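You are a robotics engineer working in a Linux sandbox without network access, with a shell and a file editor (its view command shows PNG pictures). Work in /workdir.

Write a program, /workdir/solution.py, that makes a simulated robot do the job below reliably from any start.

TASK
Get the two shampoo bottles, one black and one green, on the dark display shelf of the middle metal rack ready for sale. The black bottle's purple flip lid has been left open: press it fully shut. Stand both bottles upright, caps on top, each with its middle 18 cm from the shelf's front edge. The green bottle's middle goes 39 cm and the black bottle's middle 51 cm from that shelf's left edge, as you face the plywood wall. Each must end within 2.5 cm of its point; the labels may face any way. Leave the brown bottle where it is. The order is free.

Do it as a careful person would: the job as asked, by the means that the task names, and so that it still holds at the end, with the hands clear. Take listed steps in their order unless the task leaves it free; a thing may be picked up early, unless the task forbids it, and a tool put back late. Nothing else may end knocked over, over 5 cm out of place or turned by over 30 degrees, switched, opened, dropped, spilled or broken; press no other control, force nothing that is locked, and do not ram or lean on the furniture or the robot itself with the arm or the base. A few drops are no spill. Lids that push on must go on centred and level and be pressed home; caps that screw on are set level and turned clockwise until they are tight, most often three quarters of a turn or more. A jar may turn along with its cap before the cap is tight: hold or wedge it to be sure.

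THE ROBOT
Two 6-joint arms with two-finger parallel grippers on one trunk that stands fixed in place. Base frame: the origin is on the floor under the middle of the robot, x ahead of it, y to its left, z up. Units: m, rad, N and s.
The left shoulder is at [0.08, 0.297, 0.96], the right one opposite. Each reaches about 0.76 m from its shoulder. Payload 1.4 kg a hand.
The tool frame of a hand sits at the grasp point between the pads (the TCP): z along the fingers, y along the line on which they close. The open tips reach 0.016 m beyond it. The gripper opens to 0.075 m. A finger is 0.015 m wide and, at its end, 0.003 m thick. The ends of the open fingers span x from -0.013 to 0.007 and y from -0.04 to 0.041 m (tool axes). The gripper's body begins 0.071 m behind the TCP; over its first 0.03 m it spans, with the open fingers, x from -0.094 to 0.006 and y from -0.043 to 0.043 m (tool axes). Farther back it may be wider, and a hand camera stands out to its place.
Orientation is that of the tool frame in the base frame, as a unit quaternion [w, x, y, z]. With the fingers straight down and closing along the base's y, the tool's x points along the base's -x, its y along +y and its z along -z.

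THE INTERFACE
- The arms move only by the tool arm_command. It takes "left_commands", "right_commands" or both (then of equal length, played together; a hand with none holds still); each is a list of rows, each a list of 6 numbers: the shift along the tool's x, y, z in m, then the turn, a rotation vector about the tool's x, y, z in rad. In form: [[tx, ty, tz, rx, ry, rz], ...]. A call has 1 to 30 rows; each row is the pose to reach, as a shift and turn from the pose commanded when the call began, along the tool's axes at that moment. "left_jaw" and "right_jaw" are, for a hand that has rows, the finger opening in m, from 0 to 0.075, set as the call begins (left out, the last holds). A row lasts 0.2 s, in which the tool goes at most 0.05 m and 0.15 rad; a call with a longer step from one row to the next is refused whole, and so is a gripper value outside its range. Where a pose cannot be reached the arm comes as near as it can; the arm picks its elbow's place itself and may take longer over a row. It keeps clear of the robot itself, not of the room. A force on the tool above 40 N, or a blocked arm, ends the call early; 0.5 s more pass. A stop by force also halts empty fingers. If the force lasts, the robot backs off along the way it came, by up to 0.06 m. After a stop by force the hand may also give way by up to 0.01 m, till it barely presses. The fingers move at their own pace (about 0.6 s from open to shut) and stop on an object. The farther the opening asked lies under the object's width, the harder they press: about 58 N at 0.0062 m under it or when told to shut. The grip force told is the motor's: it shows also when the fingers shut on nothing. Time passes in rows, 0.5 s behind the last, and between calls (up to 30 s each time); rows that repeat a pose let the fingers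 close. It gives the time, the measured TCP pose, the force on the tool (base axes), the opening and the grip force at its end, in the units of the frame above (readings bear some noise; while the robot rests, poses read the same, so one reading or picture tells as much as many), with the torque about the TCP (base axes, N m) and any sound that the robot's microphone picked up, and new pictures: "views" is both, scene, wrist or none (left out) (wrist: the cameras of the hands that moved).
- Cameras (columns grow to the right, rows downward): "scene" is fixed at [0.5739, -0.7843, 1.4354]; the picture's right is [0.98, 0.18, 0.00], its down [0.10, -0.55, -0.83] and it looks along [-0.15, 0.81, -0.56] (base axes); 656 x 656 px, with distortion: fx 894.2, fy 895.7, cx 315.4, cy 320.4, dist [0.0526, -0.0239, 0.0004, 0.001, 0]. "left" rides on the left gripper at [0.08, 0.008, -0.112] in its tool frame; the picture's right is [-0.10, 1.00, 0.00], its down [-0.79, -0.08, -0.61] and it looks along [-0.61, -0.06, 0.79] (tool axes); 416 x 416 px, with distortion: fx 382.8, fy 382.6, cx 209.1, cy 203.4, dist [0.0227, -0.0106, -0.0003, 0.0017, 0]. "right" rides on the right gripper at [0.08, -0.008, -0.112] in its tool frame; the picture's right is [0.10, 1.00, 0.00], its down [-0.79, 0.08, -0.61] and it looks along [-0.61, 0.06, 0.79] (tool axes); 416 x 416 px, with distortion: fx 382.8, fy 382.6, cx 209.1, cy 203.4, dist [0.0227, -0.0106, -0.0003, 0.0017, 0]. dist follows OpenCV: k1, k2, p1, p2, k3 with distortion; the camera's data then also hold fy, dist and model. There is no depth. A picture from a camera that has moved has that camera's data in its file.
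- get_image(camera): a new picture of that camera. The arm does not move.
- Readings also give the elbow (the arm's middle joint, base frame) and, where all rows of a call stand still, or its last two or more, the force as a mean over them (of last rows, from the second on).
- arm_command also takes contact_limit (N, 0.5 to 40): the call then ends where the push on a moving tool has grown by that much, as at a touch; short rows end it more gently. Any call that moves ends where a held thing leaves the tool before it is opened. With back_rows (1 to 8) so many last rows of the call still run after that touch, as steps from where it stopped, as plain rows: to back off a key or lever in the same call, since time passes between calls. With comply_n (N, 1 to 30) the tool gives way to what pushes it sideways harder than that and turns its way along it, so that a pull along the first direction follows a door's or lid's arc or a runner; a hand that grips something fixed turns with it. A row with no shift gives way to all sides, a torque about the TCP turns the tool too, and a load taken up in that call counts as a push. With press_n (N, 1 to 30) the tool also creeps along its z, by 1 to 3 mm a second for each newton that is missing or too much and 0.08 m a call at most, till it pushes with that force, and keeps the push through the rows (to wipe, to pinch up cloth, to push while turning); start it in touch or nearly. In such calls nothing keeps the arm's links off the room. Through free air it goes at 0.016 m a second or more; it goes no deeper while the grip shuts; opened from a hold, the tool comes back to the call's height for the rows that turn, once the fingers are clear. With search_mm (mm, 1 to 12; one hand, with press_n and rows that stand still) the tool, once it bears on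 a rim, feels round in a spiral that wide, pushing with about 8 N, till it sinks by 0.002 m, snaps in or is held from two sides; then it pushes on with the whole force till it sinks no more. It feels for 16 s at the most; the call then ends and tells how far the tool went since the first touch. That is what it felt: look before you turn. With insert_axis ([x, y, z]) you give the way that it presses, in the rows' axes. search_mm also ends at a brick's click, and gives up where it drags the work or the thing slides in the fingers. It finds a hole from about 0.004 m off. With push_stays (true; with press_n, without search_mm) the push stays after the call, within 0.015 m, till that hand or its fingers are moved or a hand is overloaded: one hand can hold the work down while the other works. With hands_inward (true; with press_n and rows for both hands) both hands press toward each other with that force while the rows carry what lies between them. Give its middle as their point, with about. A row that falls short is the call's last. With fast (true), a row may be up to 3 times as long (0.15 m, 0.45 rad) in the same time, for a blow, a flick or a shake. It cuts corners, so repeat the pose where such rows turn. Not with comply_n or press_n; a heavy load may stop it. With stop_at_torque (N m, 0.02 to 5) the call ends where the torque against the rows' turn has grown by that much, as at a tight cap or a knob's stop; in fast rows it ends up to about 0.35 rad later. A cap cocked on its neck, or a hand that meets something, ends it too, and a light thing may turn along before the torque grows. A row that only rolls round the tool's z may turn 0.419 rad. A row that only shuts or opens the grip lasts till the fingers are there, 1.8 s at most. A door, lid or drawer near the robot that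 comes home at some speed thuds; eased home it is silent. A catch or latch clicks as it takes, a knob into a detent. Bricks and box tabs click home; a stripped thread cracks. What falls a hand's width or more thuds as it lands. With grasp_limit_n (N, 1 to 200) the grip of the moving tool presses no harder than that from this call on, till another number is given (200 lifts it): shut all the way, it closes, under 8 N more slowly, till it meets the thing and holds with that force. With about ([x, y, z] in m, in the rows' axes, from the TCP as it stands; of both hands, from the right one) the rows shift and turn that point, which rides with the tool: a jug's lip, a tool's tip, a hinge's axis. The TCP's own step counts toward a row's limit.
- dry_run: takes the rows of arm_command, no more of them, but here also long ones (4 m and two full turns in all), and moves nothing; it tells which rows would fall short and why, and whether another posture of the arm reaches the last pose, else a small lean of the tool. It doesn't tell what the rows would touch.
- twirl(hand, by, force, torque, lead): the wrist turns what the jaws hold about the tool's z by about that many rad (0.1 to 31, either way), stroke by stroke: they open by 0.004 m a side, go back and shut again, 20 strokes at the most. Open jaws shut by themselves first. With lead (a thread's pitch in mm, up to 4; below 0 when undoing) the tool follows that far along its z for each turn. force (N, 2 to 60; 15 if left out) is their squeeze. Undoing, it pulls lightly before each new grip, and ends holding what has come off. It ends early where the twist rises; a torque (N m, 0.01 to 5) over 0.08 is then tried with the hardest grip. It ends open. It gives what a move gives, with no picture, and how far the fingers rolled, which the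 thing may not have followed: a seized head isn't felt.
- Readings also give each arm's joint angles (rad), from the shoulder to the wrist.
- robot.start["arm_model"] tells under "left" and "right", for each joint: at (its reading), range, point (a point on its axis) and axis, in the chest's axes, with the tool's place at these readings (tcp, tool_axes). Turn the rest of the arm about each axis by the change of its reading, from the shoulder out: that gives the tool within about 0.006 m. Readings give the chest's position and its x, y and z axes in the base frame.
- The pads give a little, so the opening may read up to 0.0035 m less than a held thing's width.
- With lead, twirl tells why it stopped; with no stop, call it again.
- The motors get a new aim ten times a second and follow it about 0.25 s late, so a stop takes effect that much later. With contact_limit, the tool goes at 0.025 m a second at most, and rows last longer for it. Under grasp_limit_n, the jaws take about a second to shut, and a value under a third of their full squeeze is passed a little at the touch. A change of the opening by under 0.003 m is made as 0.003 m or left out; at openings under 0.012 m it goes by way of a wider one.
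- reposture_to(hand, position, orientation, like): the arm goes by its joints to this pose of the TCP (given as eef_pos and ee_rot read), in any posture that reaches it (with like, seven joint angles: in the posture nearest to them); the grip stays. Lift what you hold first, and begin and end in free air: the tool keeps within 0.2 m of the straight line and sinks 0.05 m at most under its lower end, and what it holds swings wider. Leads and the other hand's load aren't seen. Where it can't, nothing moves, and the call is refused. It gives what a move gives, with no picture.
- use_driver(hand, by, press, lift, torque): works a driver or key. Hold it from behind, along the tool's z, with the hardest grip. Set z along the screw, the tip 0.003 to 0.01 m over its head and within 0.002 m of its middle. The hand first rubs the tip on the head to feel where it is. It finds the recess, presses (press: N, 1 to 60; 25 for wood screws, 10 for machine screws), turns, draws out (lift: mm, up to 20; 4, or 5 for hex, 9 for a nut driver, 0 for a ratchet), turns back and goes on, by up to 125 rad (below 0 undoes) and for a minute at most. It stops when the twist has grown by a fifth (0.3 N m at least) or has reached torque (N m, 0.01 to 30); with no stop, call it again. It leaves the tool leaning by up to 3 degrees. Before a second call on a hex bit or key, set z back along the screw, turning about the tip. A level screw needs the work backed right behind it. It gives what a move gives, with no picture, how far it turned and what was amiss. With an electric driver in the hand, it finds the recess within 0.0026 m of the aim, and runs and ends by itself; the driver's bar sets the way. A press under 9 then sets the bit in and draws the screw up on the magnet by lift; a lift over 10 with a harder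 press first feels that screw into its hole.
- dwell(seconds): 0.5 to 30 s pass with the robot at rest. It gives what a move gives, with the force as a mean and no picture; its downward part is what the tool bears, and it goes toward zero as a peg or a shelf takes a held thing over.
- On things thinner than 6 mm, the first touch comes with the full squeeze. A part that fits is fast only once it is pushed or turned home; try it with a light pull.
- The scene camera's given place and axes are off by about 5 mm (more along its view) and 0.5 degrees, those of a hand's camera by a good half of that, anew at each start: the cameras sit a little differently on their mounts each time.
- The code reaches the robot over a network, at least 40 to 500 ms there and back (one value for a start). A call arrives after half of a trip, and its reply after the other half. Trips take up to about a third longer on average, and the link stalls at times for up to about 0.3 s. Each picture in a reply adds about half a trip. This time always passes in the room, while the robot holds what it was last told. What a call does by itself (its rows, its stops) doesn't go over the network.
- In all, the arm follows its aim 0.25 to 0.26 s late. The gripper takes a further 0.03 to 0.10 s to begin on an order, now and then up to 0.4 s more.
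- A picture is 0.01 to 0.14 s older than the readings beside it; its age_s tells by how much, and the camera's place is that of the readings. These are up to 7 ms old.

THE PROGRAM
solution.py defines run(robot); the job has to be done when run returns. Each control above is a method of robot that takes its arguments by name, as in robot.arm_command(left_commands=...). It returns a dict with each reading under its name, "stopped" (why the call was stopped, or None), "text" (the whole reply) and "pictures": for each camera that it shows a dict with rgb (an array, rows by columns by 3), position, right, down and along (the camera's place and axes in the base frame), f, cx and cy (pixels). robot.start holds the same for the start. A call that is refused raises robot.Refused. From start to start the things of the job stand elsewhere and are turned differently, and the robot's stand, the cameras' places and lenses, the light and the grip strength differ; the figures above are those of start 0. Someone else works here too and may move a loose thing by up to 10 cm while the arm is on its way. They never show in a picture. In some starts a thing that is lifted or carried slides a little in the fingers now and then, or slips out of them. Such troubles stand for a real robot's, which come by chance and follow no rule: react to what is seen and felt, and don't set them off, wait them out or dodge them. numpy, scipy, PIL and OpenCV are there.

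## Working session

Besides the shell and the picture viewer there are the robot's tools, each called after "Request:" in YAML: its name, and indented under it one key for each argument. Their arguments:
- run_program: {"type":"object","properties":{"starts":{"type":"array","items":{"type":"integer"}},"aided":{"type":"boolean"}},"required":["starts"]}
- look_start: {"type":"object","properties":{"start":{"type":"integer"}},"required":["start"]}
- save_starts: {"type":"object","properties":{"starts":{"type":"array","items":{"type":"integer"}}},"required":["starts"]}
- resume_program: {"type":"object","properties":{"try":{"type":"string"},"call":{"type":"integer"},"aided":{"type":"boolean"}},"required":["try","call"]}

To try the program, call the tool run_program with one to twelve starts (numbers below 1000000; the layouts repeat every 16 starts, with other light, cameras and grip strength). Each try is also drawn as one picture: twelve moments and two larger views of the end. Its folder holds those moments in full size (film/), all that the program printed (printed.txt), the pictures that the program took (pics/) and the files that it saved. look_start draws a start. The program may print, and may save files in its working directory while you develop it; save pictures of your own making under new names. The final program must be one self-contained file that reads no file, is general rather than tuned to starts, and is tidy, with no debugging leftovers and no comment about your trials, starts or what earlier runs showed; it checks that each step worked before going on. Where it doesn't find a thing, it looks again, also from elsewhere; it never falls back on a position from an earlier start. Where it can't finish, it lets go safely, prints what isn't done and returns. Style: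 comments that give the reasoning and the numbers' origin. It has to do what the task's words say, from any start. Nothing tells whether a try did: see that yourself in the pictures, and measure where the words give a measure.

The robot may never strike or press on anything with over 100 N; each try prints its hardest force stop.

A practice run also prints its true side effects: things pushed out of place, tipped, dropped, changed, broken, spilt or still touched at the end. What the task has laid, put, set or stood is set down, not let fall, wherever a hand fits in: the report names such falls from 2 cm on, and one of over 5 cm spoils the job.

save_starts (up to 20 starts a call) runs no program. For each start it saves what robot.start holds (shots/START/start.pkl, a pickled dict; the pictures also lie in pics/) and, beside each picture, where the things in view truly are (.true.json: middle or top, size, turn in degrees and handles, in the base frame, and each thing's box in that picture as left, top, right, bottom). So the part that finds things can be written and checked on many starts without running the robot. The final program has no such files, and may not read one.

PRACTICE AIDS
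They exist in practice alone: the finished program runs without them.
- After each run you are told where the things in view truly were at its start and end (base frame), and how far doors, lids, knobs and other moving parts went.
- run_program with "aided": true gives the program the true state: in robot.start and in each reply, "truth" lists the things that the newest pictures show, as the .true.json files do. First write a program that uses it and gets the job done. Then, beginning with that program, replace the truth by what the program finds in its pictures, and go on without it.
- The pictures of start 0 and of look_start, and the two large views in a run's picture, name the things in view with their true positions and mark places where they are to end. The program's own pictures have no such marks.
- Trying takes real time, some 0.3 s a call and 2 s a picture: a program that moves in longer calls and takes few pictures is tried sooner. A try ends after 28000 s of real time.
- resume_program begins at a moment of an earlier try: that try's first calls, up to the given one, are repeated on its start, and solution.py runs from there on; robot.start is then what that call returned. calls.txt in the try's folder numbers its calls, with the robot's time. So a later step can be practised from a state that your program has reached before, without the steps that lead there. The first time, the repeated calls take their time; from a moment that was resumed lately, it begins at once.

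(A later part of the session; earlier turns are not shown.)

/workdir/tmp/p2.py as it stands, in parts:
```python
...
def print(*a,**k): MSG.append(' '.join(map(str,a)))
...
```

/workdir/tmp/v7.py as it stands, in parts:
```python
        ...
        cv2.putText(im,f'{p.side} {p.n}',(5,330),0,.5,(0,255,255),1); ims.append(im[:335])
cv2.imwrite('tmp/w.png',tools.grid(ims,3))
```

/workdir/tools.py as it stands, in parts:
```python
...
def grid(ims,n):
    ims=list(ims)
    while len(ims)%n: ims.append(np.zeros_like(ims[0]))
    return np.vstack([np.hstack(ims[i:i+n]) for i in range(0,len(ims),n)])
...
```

Request:
run_program:
  starts: [112,113,114,115,116,117,118,119,120,121,122,123]

```text
start 112: the program ran to its end; ended at 210 s after 85 calls; force stops 0; side effects: none; picture: runs/023_start112/film.png
truly, at the start (base frame, m): flip lid middle [0.511, 0.094, 0.83], turned to 80.0 degrees (shut 0.0, open 165.0); shampoo bottle middle [0.511, 0.075, 0.705], turned 0.0 degrees; middle rack display shelf top [0.578, -0.001, 0.6], turned -90.0 degrees; shampoo bottle middle [0.48, 0.314, 0.703], turned 0.0 degrees; flip lid middle [0.48, 0.314, 0.81], turned to -0.0 degrees (shut 0.0, open 165.0); conditioner bottle middle [0.603, 0.415, 0.706], turned -86.0 degrees
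truly, at the end (base frame, m): flip lid middle [0.58, -0.059, 0.815], turned to -0.0 degrees (shut 0.0, open 165.0); shampoo bottle middle [0.58, -0.059, 0.705], turned 0.0 degrees; middle rack display shelf top [0.578, -0.001, 0.6], turned -90.0 degrees; shampoo bottle middle [0.578, 0.061, 0.703], turned 0.0 degrees
truly, parts that move: flip lid turns from 0 (shut) to 165 (open) degrees: 80 at the start, -0 to 80 on the way, -0 at the end; flip lid turns from 0 (shut) to 165 (open) degrees: -0 at the start, -0 to -0 on the way, -0 at the end; flip lid turns from 0 (shut) to 165 (open) degrees: 5.2 at the start, 5.2 to 5.2 on the way, 5.2 at the end; flip lid turns from 0 (shut) to 165 (open) degrees: 4.7 at the start, 4.7 to 4.7 on the way, 4.7 at the end; flip lid turns from 0 (shut) to 165 (open) degrees: 0 at the start, 0 to 0 on the way, 0 at the end; flip lid turns from 0 (shut) to 165 (open) degrees: 0 at the start, 0 to 0 on the way, 0 at the end; flip lid turns from 0 (shut) to 165 (open) degrees: 0 at the start, 0 to 0 on the way, 0 at the end; flip lid turns from 0 (shut) to 165 (open) degrees: 0 at the start, 0 to 0 on the way, 0 at the end
Done.

start 113: the program ran to its end; ended at 176 s after 74 calls; force stops 0; side effects: none; picture: runs/023_start113/film.png
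truly, at the start (base frame, m): flip lid middle [0.463, -0.06, 0.83], turned to 80.0 degrees (shut 0.0, open 165.0); shampoo bottle middle [0.463, -0.079, 0.705], turned 0.0 degrees; middle rack display shelf top [0.578, -0.051, 0.6], turned -90.0 degrees; shampoo bottle middle [0.44, 0.093, 0.703], turned 0.0 degrees; flip lid middle [0.44, 0.093, 0.81], turned to -0.0 degrees (shut 0.0, open 165.0)
truly, at the end (base frame, m): flip lid middle [0.578, -0.108, 0.815], turned to 0.0 degrees (shut 0.0, open 165.0); shampoo bottle middle [0.578, -0.108, 0.705], turned 0.0 degrees; middle rack display shelf top [0.578, -0.051, 0.6], turned -90.0 degrees; shampoo bottle middle [0.577, 0.011, 0.703], turned 0.0 degrees
truly, parts that move: flip lid turns from 0 (shut) to 165 (open) degrees: 80 at the start, 0 to 80 on the way, 0 at the end; flip lid turns from 0 (shut) to 165 (open) degrees: -0 at the start, -0 to -0 on the way, -0 at the end; flip lid turns from 0 (shut) to 165 (open) degrees: 0 at the start, 0 to 0 on the way, 0 at the end; flip lid turns from 0 (shut) to 165 (open) degrees: 0 at the start, 0 to 0 on the way, 0 at the end; flip lid turns from 0 (shut) to 165 (open) degrees: 0 at the start, 0 to 0 on the way, 0 at the end; flip lid turns from 0 (shut) to 165 (open) degrees: 0 at the start, 0 to 0 on the way, 0 at the end; flip lid turns from 0 (shut) to 165 (open) degrees: 0 at the start, 0 to 0 on the way, 0 at the end; flip lid turns from 0 (shut) to 165 (open) degrees: 0 at the start, 0 to 0 on the way, 0 at the end
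Done.

start 114: the program ran to its end; ended at 181 s after 78 calls; force stops 0; side effects: none; picture: runs/023_start114/film.png
truly, at the start (base frame, m): flip lid middle [0.485, -0.028, 0.83], turned to 80.0 degrees (shut 0.0, open 165.0); shampoo bottle middle [0.485, -0.047, 0.705], turned 0.0 degrees; middle rack display shelf top [0.528, -0.101, 0.6], turned -90.0 degrees; shampoo bottle middle [0.476, 0.121, 0.703], turned 0.0 degrees; flip lid middle [0.476, 0.121, 0.81], turned to -0.0 degrees (shut 0.0, open 165.0)
truly, at the end (base frame, m): flip lid middle [0.535, -0.153, 0.815], turned to -0.0 degrees (shut 0.0, open 165.0); shampoo bottle middle [0.535, -0.152, 0.705], turned 1.0 degrees; middle rack display shelf top [0.528, -0.101, 0.6], turned -90.0 degrees; shampoo bottle middle [0.533, -0.04, 0.703], turned 0.0 degrees; flip lid middle [0.533, -0.04, 0.81], turned to -0.0 degrees (shut 0.0, open 165.0)
truly, parts that move: flip lid turns from 0 (shut) to 165 (open) degrees: 80 at the start, -0 to 80 on the way, -0 at the end; flip lid turns from 0 (shut) to 165 (open) degrees: -0 at the start, -0 to -0 on the way, -0 at the end; flip lid turns from 0 (shut) to 165 (open) degrees: 0 at the start, 0 to 0 on the way, 0 at the end; flip lid turns from 0 (shut) to 165 (open) degrees: 0 at the start, 0 to 0 on the way, 0 at the end; flip lid turns from 0 (shut) to 165 (open) degrees: 0 at the start, 0 to 0 on the way, 0 at the end; flip lid turns from 0 (shut) to 165 (open) degrees: 0 at the start, 0 to 0 on the way, 0 at the end; flip lid turns from 0 (shut) to 165 (open) degrees: 0 at the start, 0 to 0 on the way, 0 at the end; flip lid turns from 0 (shut) to 165 (open) degrees: 0 at the start, 0 to 0 on the way, 0 at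 the end
Done.

start 115: the program ran to its end; ended at 210 s after 75 calls; force stops 0; side effects: none; picture: runs/023_start115/film.png
truly, at the start (base frame, m): flip lid middle [0.465, -0.082, 0.83], turned to 80.0 degrees (shut 0.0, open 165.0); shampoo bottle middle [0.465, -0.101, 0.705], turned 0.0 degrees; middle rack display shelf top [0.578, -0.051, 0.6], turned -90.0 degrees; shampoo bottle middle [0.459, 0.047, 0.703], turned 0.0 degrees; flip lid middle [0.459, 0.047, 0.81], turned to -0.0 degrees (shut 0.0, open 165.0); conditioner bottle middle [0.603, 0.093, 0.706], turned -86.0 degrees
truly, at the end (base frame, m): flip lid middle [0.575, -0.113, 0.815], turned to -0.0 degrees (shut 0.0, open 165.0); shampoo bottle middle [0.574, -0.113, 0.705], turned 0.0 degrees; middle rack display shelf top [0.578, -0.051, 0.6], turned -90.0 degrees; shampoo bottle middle [0.583, 0.011, 0.703], turned -1.0 degrees
truly, parts that move: flip lid turns from 0 (shut) to 165 (open) degrees: 80 at the start, -0 to 80 on the way, -0 at the end; flip lid turns from 0 (shut) to 165 (open) degrees: -0 at the start, -0 to -0 on the way, -0 at the end; flip lid turns from 0 (shut) to 165 (open) degrees: 0 at the start, 0 to 0 on the way, 0 at the end; flip lid turns from 0 (shut) to 165 (open) degrees: 0 at the start, 0 to 0 on the way, 0 at the end; flip lid turns from 0 (shut) to 165 (open) degrees: 0 at the start, 0 to 0 on the way, 0 at the end; flip lid turns from 0 (shut) to 165 (open) degrees: -0 at the start, -0 to -0 on the way, -0 at the end; flip lid turns from 0 (shut) to 165 (open) degrees: 0 at the start, 0 to 0 on the way, 0 at the end; flip lid turns from 0 (shut) to 165 (open) degrees: -0 at the start, -0 to -0 on the way, -0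 at the end
Done.

start 116: the program ran to its end; ended at 262 s after 116 calls; force stops 0; side effects: none; picture: runs/023_start116/film.png
truly, at the start (base frame, m): flip lid middle [0.492, -0.074, 0.83], turned to 80.0 degrees (shut 0.0, open 165.0); shampoo bottle middle [0.492, -0.093, 0.705], turned 0.0 degrees; middle rack display shelf top [0.578, 0.0, 0.6], turned -90.0 degrees; shampoo bottle middle [0.462, 0.082, 0.703], turned 0.0 degrees; flip lid middle [0.462, 0.082, 0.81], turned to -0.0 degrees (shut 0.0, open 165.0); conditioner bottle middle [0.603, 0.145, 0.706], turned -86.0 degrees
truly, at the end (base frame, m): flip lid middle [0.575, -0.063, 0.815], turned to -0.0 degrees (shut 0.0, open 165.0); shampoo bottle middle [0.575, -0.062, 0.705], turned 2.0 degrees; middle rack display shelf top [0.578, 0.0, 0.6], turned -90.0 degrees; shampoo bottle middle [0.58, 0.06, 0.703], turned -2.0 degrees
truly, parts that move: flip lid turns from 0 (shut) to 165 (open) degrees: 80 at the start, 0 to 80 on the way, -0 at the end; flip lid turns from 0 (shut) to 165 (open) degrees: -0 at the start, -0 to -0 on the way, -0 at the end; flip lid turns from 0 (shut) to 165 (open) degrees: 0 at the start, 0 to 0 on the way, 0 at the end; flip lid turns from 0 (shut) to 165 (open) degrees: -0 at the start, -0 to -0 on the way, -0 at the end; flip lid turns from 0 (shut) to 165 (open) degrees: 0 at the start, 0 to 0 on the way, 0 at the end; flip lid turns from 0 (shut) to 165 (open) degrees: -0 at the start, -0 to -0 on the way, -0 at the end; flip lid turns from 0 (shut) to 165 (open) degrees: -0 at the start, -0 to -0 on the way, -0 at the end; flip lid turns from 0 (shut) to 165 (open) degrees: -0 at the start, -0 to -0 on the way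, -0 at the end
Starting the step again: the black bottle has slipped in the fingers.
Starting the step again: the green bottle has slipped in the fingers.
Done.

start 117: the program ran to its end; ended at 182 s after 78 calls; force stops 0; side effects: none; picture: runs/023_start117/film.png
truly, at the start (base frame, m): flip lid middle [0.495, -0.008, 0.83], turned to 80.0 degrees (shut 0.0, open 165.0); shampoo bottle middle [0.495, -0.027, 0.705], turned 0.0 degrees; middle rack display shelf top [0.628, -0.101, 0.6], turned -90.0 degrees; shampoo bottle middle [0.492, 0.032, 0.703], turned 0.0 degrees; flip lid middle [0.492, 0.032, 0.81], turned to -0.0 degrees (shut 0.0, open 165.0); conditioner bottle middle [0.653, 0.125, 0.706], turned -86.0 degrees
truly, at the end (base frame, m): flip lid middle [0.634, -0.157, 0.815], turned to -0.0 degrees (shut 0.0, open 165.0); shampoo bottle middle [0.634, -0.157, 0.705], turned 0.0 degrees; middle rack display shelf top [0.628, -0.101, 0.6], turned -90.0 degrees; shampoo bottle middle [0.63, -0.037, 0.703], turned 0.0 degrees
truly, parts that move: flip lid turns from 0 (shut) to 165 (open) degrees: 80 at the start, -0 to 80 on the way, -0 at the end; flip lid turns from 0 (shut) to 165 (open) degrees: -0 at the start, -0 to -0 on the way, -0 at the end; flip lid turns from 0 (shut) to 165 (open) degrees: 0 at the start, 0 to 0 on the way, 0 at the end; flip lid turns from 0 (shut) to 165 (open) degrees: 5.3 at the start, 5.3 to 5.3 on the way, 5.3 at the end; flip lid turns from 0 (shut) to 165 (open) degrees: -0 at the start, -0 to -0 on the way, -0 at the end; flip lid turns from 0 (shut) to 165 (open) degrees: -0 at the start, -0 to -0 on the way, -0 at the end; flip lid turns from 0 (shut) to 165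 (open) degrees: -0 at the start, -0 to -0 on the way, -0 at the end; flip lid turns from 0 (shut) to 165 (open) degrees: -0 at the start, -0 to -0 on the way, -0 at the end
Done.

start 118: the program ran to its end; ended at 243 s after 102 calls; force stops 0; side effects: none; picture: runs/023_start118/film.png
truly, at the start (base frame, m): flip lid middle [0.446, 0.024, 0.83], turned to 80.0 degrees (shut 0.0, open 165.0); shampoo bottle middle [0.446, 0.005, 0.705], turned 0.0 degrees; middle rack display shelf top [0.578, -0.051, 0.6], turned -90.0 degrees; shampoo bottle middle [0.438, 0.201, 0.703], turned 0.0 degrees; flip lid middle [0.438, 0.201, 0.81], turned to -0.0 degrees (shut 0.0, open 165.0)
truly, at the end (base frame, m): flip lid middle [0.578, -0.11, 0.815], turned to -0.0 degrees (shut 0.0, open 165.0); shampoo bottle middle [0.578, -0.109, 0.705], turned 0.0 degrees; middle rack display shelf top [0.578, -0.051, 0.6], turned -90.0 degrees; shampoo bottle middle [0.58, 0.011, 0.703], turned 0.0 degrees
truly, parts that move: flip lid turns from 0 (shut) to 165 (open) degrees: 80 at the start, -0 to 80 on the way, -0 at the end; flip lid turns from 0 (shut) to 165 (open) degrees: -0 at the start, -0 to -0 on the way, -0 at the end; flip lid turns from 0 (shut) to 165 (open) degrees: 0 at the start, 0 to 0 on the way, 0 at the end; flip lid turns from 0 (shut) to 165 (open) degrees: 0 at the start, 0 to 0 on the way, 0 at the end; flip lid turns from 0 (shut) to 165 (open) degrees: 0 at the start, 0 to 0 on the way, 0 at the end; flip lid turns from 0 (shut) to 165 (open) degrees: 0 at the start, 0 to 0 on the way, 0 at the end; flip lid turns from 0 (shut) to 165 (open) degrees: 0 at the start, 0 to 0 on the way, 0 at the end; flip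 lid turns from 0 (shut) to 165 (open) degrees: 0 at the start, 0 to 0 on the way, 0 at the end
Done.

start 119: the program ran to its end; ended at 191 s after 78 calls; force stops 0; side effects: none; picture: runs/023_start119/film.png
truly, at the start (base frame, m): flip lid middle [0.45, -0.065, 0.83], turned to 80.0 degrees (shut 0.0, open 165.0); shampoo bottle middle [0.45, -0.084, 0.705], turned 0.0 degrees; shampoo bottle middle [0.432, -0.002, 0.703], turned 0.0 degrees; flip lid middle [0.432, -0.002, 0.81], turned to -0.0 degrees (shut 0.0, open 165.0); conditioner bottle middle [0.603, 0.097, 0.706], turned -86.0 degrees
truly, at the end (base frame, m): flip lid middle [0.577, -0.115, 0.815], turned to -0.0 degrees (shut 0.0, open 165.0); shampoo bottle middle [0.577, -0.115, 0.705], turned 1.0 degrees; middle rack display shelf top [0.578, -0.051, 0.6], turned -90.0 degrees; shampoo bottle middle [0.582, 0.01, 0.703], turned -1.0 degrees
truly, parts that move: flip lid turns from 0 (shut) to 165 (open) degrees: 80 at the start, 0 to 80 on the way, -0 at the end; flip lid turns from 0 (shut) to 165 (open) degrees: -0 at the start, -0 to -0 on the way, -0 at the end; flip lid turns from 0 (shut) to 165 (open) degrees: 0 at the start, 0 to 0 on the way, 0 at the end; flip lid turns from 0 (shut) to 165 (open) degrees: -0 at the start, -0 to -0 on the way, 0 at the end; flip lid turns from 0 (shut) to 165 (open) degrees: 0 at the start, 0 to 0 on the way, 0 at the end; flip lid turns from 0 (shut) to 165 (open) degrees: 0 at the start, 0 to 0 on the way, 0 at the end; flip lid turns from 0 (shut) to 165 (open) degrees: 0 at the start, 0 to 0 on the way, 0 at the end; flip lid turns from 0 (shut) to 165 (open) degrees: 0 at the start, 0 to 0 on the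 way, 0 at the end
Done.

start 120: the program ran to its end; ended at 228 s after 88 calls; force stops 0; side effects: none; picture: runs/023_start120/film.png
truly, at the start (base frame, m): flip lid middle [0.442, 0.118, 0.83], turned to 80.0 degrees (shut 0.0, open 165.0); shampoo bottle middle [0.442, 0.099, 0.705], turned 0.0 degrees; middle rack display shelf top [0.578, -0.051, 0.6], turned -90.0 degrees; shampoo bottle middle [0.442, 0.243, 0.703], turned 0.0 degrees; flip lid middle [0.442, 0.243, 0.81], turned to -0.0 degrees (shut 0.0, open 165.0); conditioner bottle middle [0.603, 0.286, 0.706], turned -86.0 degrees
truly, at the end (base frame, m): flip lid middle [0.584, -0.11, 0.815], turned to -0.0 degrees (shut 0.0, open 165.0); shampoo bottle middle [0.584, -0.11, 0.705], turned 0.0 degrees; middle rack display shelf top [0.578, -0.051, 0.6], turned -90.0 degrees; shampoo bottle middle [0.581, 0.012, 0.703], turned -1.0 degrees
truly, parts that move: flip lid turns from 0 (shut) to 165 (open) degrees: 80 at the start, -0 to 80 on the way, -0 at the end; flip lid turns from 0 (shut) to 165 (open) degrees: -0 at the start, -0 to -0 on the way, -0 at the end; flip lid turns from 0 (shut) to 165 (open) degrees: 0 at the start, 0 to 0 on the way, 0 at the end; flip lid turns from 0 (shut) to 165 (open) degrees: 0 at the start, 0 to 0 on the way, 0 at the end; flip lid turns from 0 (shut) to 165 (open) degrees: 0 at the start, 0 to 0 on the way, 0 at the end; flip lid turns from 0 (shut) to 165 (open) degrees: 0 at the start, 0 to 0 on the way, 0 at the end; flip lid turns from 0 (shut) to 165 (open) degrees: 0 at the start, 0 to 0 on the way, 0 at the end; flip lid turns from 0 (shut) to 165 (open) degrees: 0 at the start, 0 to 0 on the way, 0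 at the end
Done.

start 121: the program ran to its end; ended at 170 s after 75 calls; force stops 0; side effects: none; picture: runs/023_start121/film.png
truly, at the start (base frame, m): flip lid middle [0.541, -0.129, 0.83], turned to 80.0 degrees (shut 0.0, open 165.0); shampoo bottle middle [0.541, -0.148, 0.705], turned 0.0 degrees; middle rack display shelf top [0.628, -0.001, 0.6], turned -90.0 degrees; shampoo bottle middle [0.546, 0.116, 0.703], turned 0.0 degrees; flip lid middle [0.546, 0.116, 0.81], turned to -0.0 degrees (shut 0.0, open 165.0)
truly, at the end (base frame, m): flip lid middle [0.628, -0.066, 0.815], turned to -0.0 degrees (shut 0.0, open 165.0); shampoo bottle middle [0.628, -0.066, 0.705], turned 0.0 degrees; middle rack display shelf top [0.628, -0.001, 0.6], turned -90.0 degrees; shampoo bottle middle [0.622, 0.06, 0.703], turned -1.0 degrees
truly, parts that move: flip lid turns from 0 (shut) to 165 (open) degrees: 80 at the start, 0 to 80 on the way, -0 at the end; flip lid turns from 0 (shut) to 165 (open) degrees: -0 at the start, -0 to -0 on the way, -0 at the end; flip lid turns from 0 (shut) to 165 (open) degrees: 0 at the start, 0 to 0 on the way, 0 at the end; flip lid turns from 0 (shut) to 165 (open) degrees: 0 at the start, 0 to 0 on the way, 0 at the end; flip lid turns from 0 (shut) to 165 (open) degrees: 0 at the start, 0 to 0 on the way, 0 at the end; flip lid turns from 0 (shut) to 165 (open) degrees: 0 at the start, 0 to 0 on the way, 0 at the end; flip lid turns from 0 (shut) to 165 (open) degrees: 0 at the start, 0 to 0 on the way, 0 at the end; flip lid turns from 0 (shut) to 165 (open) degrees: 0 at the start, 0 to 0 on the way, 0 at the end
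Done.

start 122: the program ran to its end; ended at 240 s after 102 calls; force stops 0; side effects: none; picture: runs/023_start122/film.png
truly, at the start (base frame, m): flip lid middle [0.404, -0.237, 0.83], turned to 80.0 degrees (shut 0.0, open 165.0); shampoo bottle middle [0.404, -0.256, 0.705], turned 0.0 degrees; middle rack display shelf top [0.528, -0.101, 0.6], turned -90.0 degrees; shampoo bottle middle [0.378, -0.036, 0.703], turned 0.0 degrees; flip lid middle [0.378, -0.036, 0.81], turned to -0.0 degrees (shut 0.0, open 165.0); conditioner bottle middle [0.553, 0.072, 0.706], turned -86.0 degrees
truly, at the end (base frame, m): flip lid middle [0.526, -0.165, 0.815], turned to -0.0 degrees (shut 0.0, open 165.0); shampoo bottle middle [0.526, -0.164, 0.705], turned 1.0 degrees; middle rack display shelf top [0.528, -0.101, 0.6], turned -90.0 degrees; shampoo bottle middle [0.534, -0.043, 0.703], turned 0.0 degrees; flip lid middle [0.534, -0.043, 0.81], turned to -0.0 degrees (shut 0.0, open 165.0)
truly, parts that move: flip lid turns from 0 (shut) to 165 (open) degrees: 80 at the start, -0 to 80 on the way, -0 at the end; flip lid turns from 0 (shut) to 165 (open) degrees: -0 at the start, -0 to -0 on the way, -0 at the end; flip lid turns from 0 (shut) to 165 (open) degrees: 0 at the start, 0 to 0 on the way, 0 at the end; flip lid turns from 0 (shut) to 165 (open) degrees: 0 at the start, 0 to 0 on the way, 0 at the end; flip lid turns from 0 (shut) to 165 (open) degrees: 0 at the start, 0 to 0 on the way, 0 at the end; flip lid turns from 0 (shut) to 165 (open) degrees: -0 at the start, -0 to -0 on the way, -0 at the end; flip lid turns from 0 (shut) to 165 (open) degrees: 0 at the start, 0 to 0 on the way, 0 at the end; flip lid turns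 from 0 (shut) to 165 (open) degrees: -0 at the start, -0 to -0 on the way, -0 at the end
Starting the step again: the black bottle has slipped in the fingers.
Done.

start 123: the program ran to its end; ended at 181 s after 78 calls; force stops 0; side effects: none; picture: runs/023_start123/film.png
truly, at the start (base frame, m): flip lid middle [0.527, 0.037, 0.83], turned to 80.0 degrees (shut 0.0, open 165.0); shampoo bottle middle [0.527, 0.018, 0.705], turned 0.0 degrees; middle rack display shelf top [0.578, -0.051, 0.6], turned -90.0 degrees; shampoo bottle middle [0.53, 0.158, 0.703], turned 0.0 degrees; flip lid middle [0.53, 0.158, 0.81], turned to -0.0 degrees (shut 0.0, open 165.0)
truly, at the end (base frame, m): flip lid middle [0.586, -0.106, 0.815], turned to -0.0 degrees (shut 0.0, open 165.0); shampoo bottle middle [0.586, -0.105, 0.705], turned 0.0 degrees; middle rack display shelf top [0.578, -0.051, 0.6], turned -90.0 degrees; shampoo bottle middle [0.576, 0.016, 0.703], turned 0.0 degrees
truly, parts that move: flip lid turns from 0 (shut) to 165 (open) degrees: 80 at the start, 10.2 to 80 on the way, 10.2 at the end; flip lid turns from 0 (shut) to 165 (open) degrees: -0 at the start, -0 to -0 on the way, -0 at the end; flip lid turns from 0 (shut) to 165 (open) degrees: 0 at the start, 0 to 0 on the way, 0 at the end; flip lid turns from 0 (shut) to 165 (open) degrees: 5.3 at the start, 5.3 to 5.3 on the way, 5.3 at the end; flip lid turns from 0 (shut) to 165 (open) degrees: 4.3 at the start, 4.3 to 4.3 on the way, 4.3 at the end; flip lid turns from 0 (shut) to 165 (open) degrees: 3.8 at the start, 3.8 to 3.8 on the way, 3.8 at the end; flip lid turns from 0 (shut) to 165 (open) degrees: -0 at the start, -0 to -0 on the way, -0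 at the end; flip lid turns from 0 (shut) to 165 (open) degrees: -0 at the start, -0 to -0 on the way, -0 at the end
Done.
```

```bash
cd /workdir; ls runs/023_start123/pics | grep png | tr '\n' ' '; echo; cat runs/023_start123/printed.txt; sed -n '14,40p' runs/023_start123/calls.txt | tr '\n' ';'; ls runs/023_start123/film; ls runs/023_start123/pics | grep -v png | head -3
```

```text
000_left.png 000_right.png 000_scene.png 003_left.png 005_right.png 006_left.png 008_right.png 009_left.png 010_right.png 012_left.png 013_right.png 015_right.png 016_left.png 019_left.png 022_left.png 026_left.png 027_left.png 035_left.png 037_left.png 039_right.png 042_right.png 044_right.png 045_right.png 048_right.png 051_right.png 052_left.png 053_right.png 055_right.png 056_right.png 057_right.png 059_right.png 060_right.png 061_right.png 063_right.png 065_right.png 070_right.png 072_left.png 074_left.png 077_left.png 078_left.png 079_left.png 082_left.png 083_right.png 084_left.png 086_left.png 087_left.png 088_left.png 089_left.png 090_left.png 092_left.png 093_left.png 094_left.png 096_left.png 101_left.png 103_right.png 
Done.
14 38.2 s arm_command;15 40.7 s arm_command;16 42.7 s arm_command;17 44.0 s arm_command;18 44.7 s arm_command;19 48.5 s arm_command;20 52.0 s arm_command;21 53.8 s arm_command;22 56.1 s arm_command;23 57.5 s arm_command;24 58.8 s arm_command;25 61.4 s arm_command;26 63.8 s arm_command;27 69.0 s arm_command;28 70.7 s arm_command;29 75.8 s arm_command;30 77.0 s arm_command;31 79.0 s arm_command;32 80.4 s arm_command;33 83.0 s arm_command;34 83.9 s arm_command;35 86.3 s arm_command;36 88.7 s arm_command;37 89.8 s arm_command;38 91.4 s arm_command;39 95.0 s arm_command;40 96.9 s arm_command;00_0s.png
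01_13s.png
02_33s.png
03_44s.png
04_57s.png
05_76s.png
06_89s.png
07_107s.png
08_123s.png
09_139s.png
10_168s.png
11_181s.png
000_left.json
000_right.json
000_scene.json
```

View /workdir/runs/023_start123/film.png

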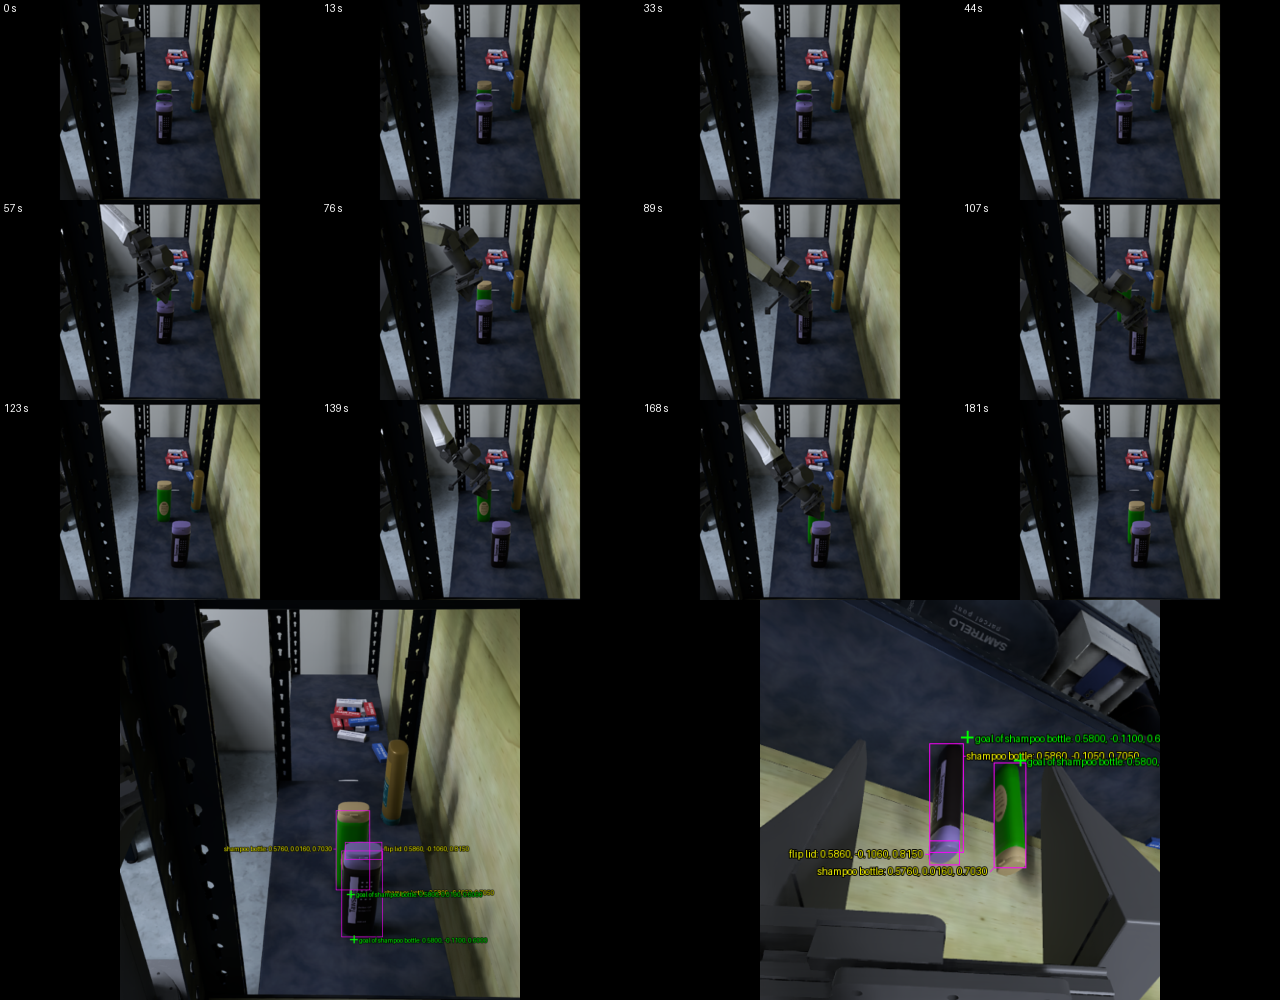

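```bash
cd /workdir; python3 - <<'EOF'
import cv2,tools,numpy as np,glob
ims=[]
def add(f,box,tag):
    im=tools.gam(cv2.imread(f)); x,y,w=box; im=cv2.resize(im[y:y+w,x:x+w],(400,400),interpolation=cv2.INTER_CUBIC); cv2.putText(im,tag,(5,390),0,.6,(0,255,255),1); ims.append(im)
d='runs/023_start123/'
print(cv2.imread(d+'film/11_181s.png').shape, sorted(glob.glob('runs/019_start107/pics/0[4-7]*right.png')))
add(d+'pics/048_right.png',(90,90,240),'123 before grip'); add(d+'pics/051_right.png',(90,110,240),'123 gripped'); add(d+'pics/045_right.png',(90,90,240),'123 run-in')
im=cv2.imread(d+'film/11_181s.png'); s=im.shape[0]/400
add(d+'film/11_181s.png',(int(205*s),int(220*s),int(75*s)),'123 end')
add(d+'film/04_57s.png',(int(175*s),int(170*s),int(75*s)),'123 57 s')
add(d+'film/05_76s.png',(int(175*s),int(170*s),int(75*s)),'123 76 s')
cv2.imwrite('tmp/w.png',tools.grid(ims,3))
EOF
```

```text
(400, 640, 3) ['runs/019_start107/pics/041_right.png', 'runs/019_start107/pics/043_right.png', 'runs/019_start107/pics/047_right.png', 'runs/019_start107/pics/049_right.png', 'runs/019_start107/pics/054_right.png', 'runs/019_start107/pics/057_right.png', 'runs/019_start107/pics/058_right.png', 'runs/019_start107/pics/060_right.png', 'runs/019_start107/pics/061_right.png', 'runs/019_start107/pics/062_right.png', 'runs/019_start107/pics/064_right.png', 'runs/019_start107/pics/065_right.png', 'runs/019_start107/pics/066_right.png', 'runs/019_start107/pics/071_right.png', 'runs/019_start107/pics/078_right.png']
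```

View /workdir/tmp/w.png

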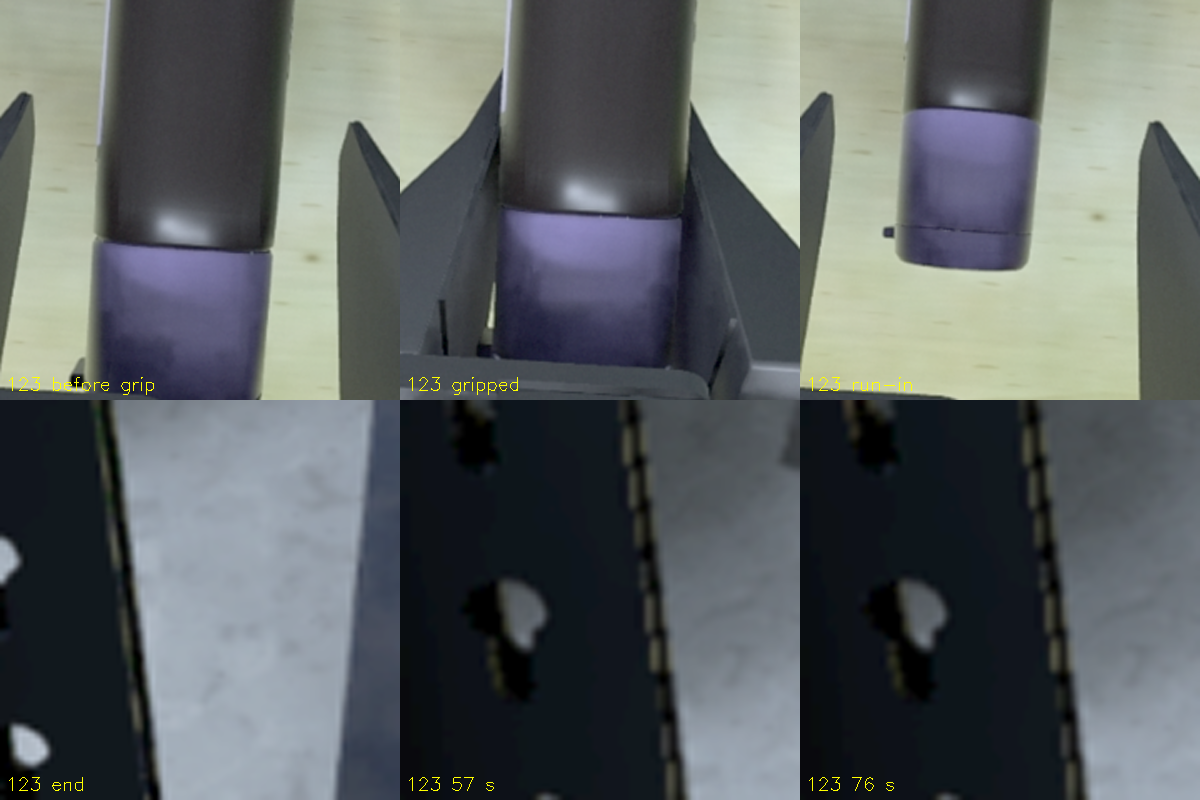

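```bash
cd /workdir; python3 - <<'EOF'
import cv2,tools,numpy as np,glob
ims=[]
def add(f,box,tag):
    im=tools.gam(cv2.imread(f)); x,y,w=box; im=cv2.resize(im[y:y+w,x:x+w],(330,330),interpolation=cv2.INTER_CUBIC); cv2.putText(im,tag,(5,322),0,.6,(0,255,255),1); ims.append(im)
d='runs/023_start123/'
add(d+'film/11_181s.png',(330,220,64),'scene, end'); add(d+'pics/103_right.png',(150,215,80),'right, last picture'); add(d+'pics/070_right.png',(120,180,130),'right, after set-down')
cv2.imwrite('tmp/w.png',tools.grid(ims,3))
EOF
```

```text
(no output)
```

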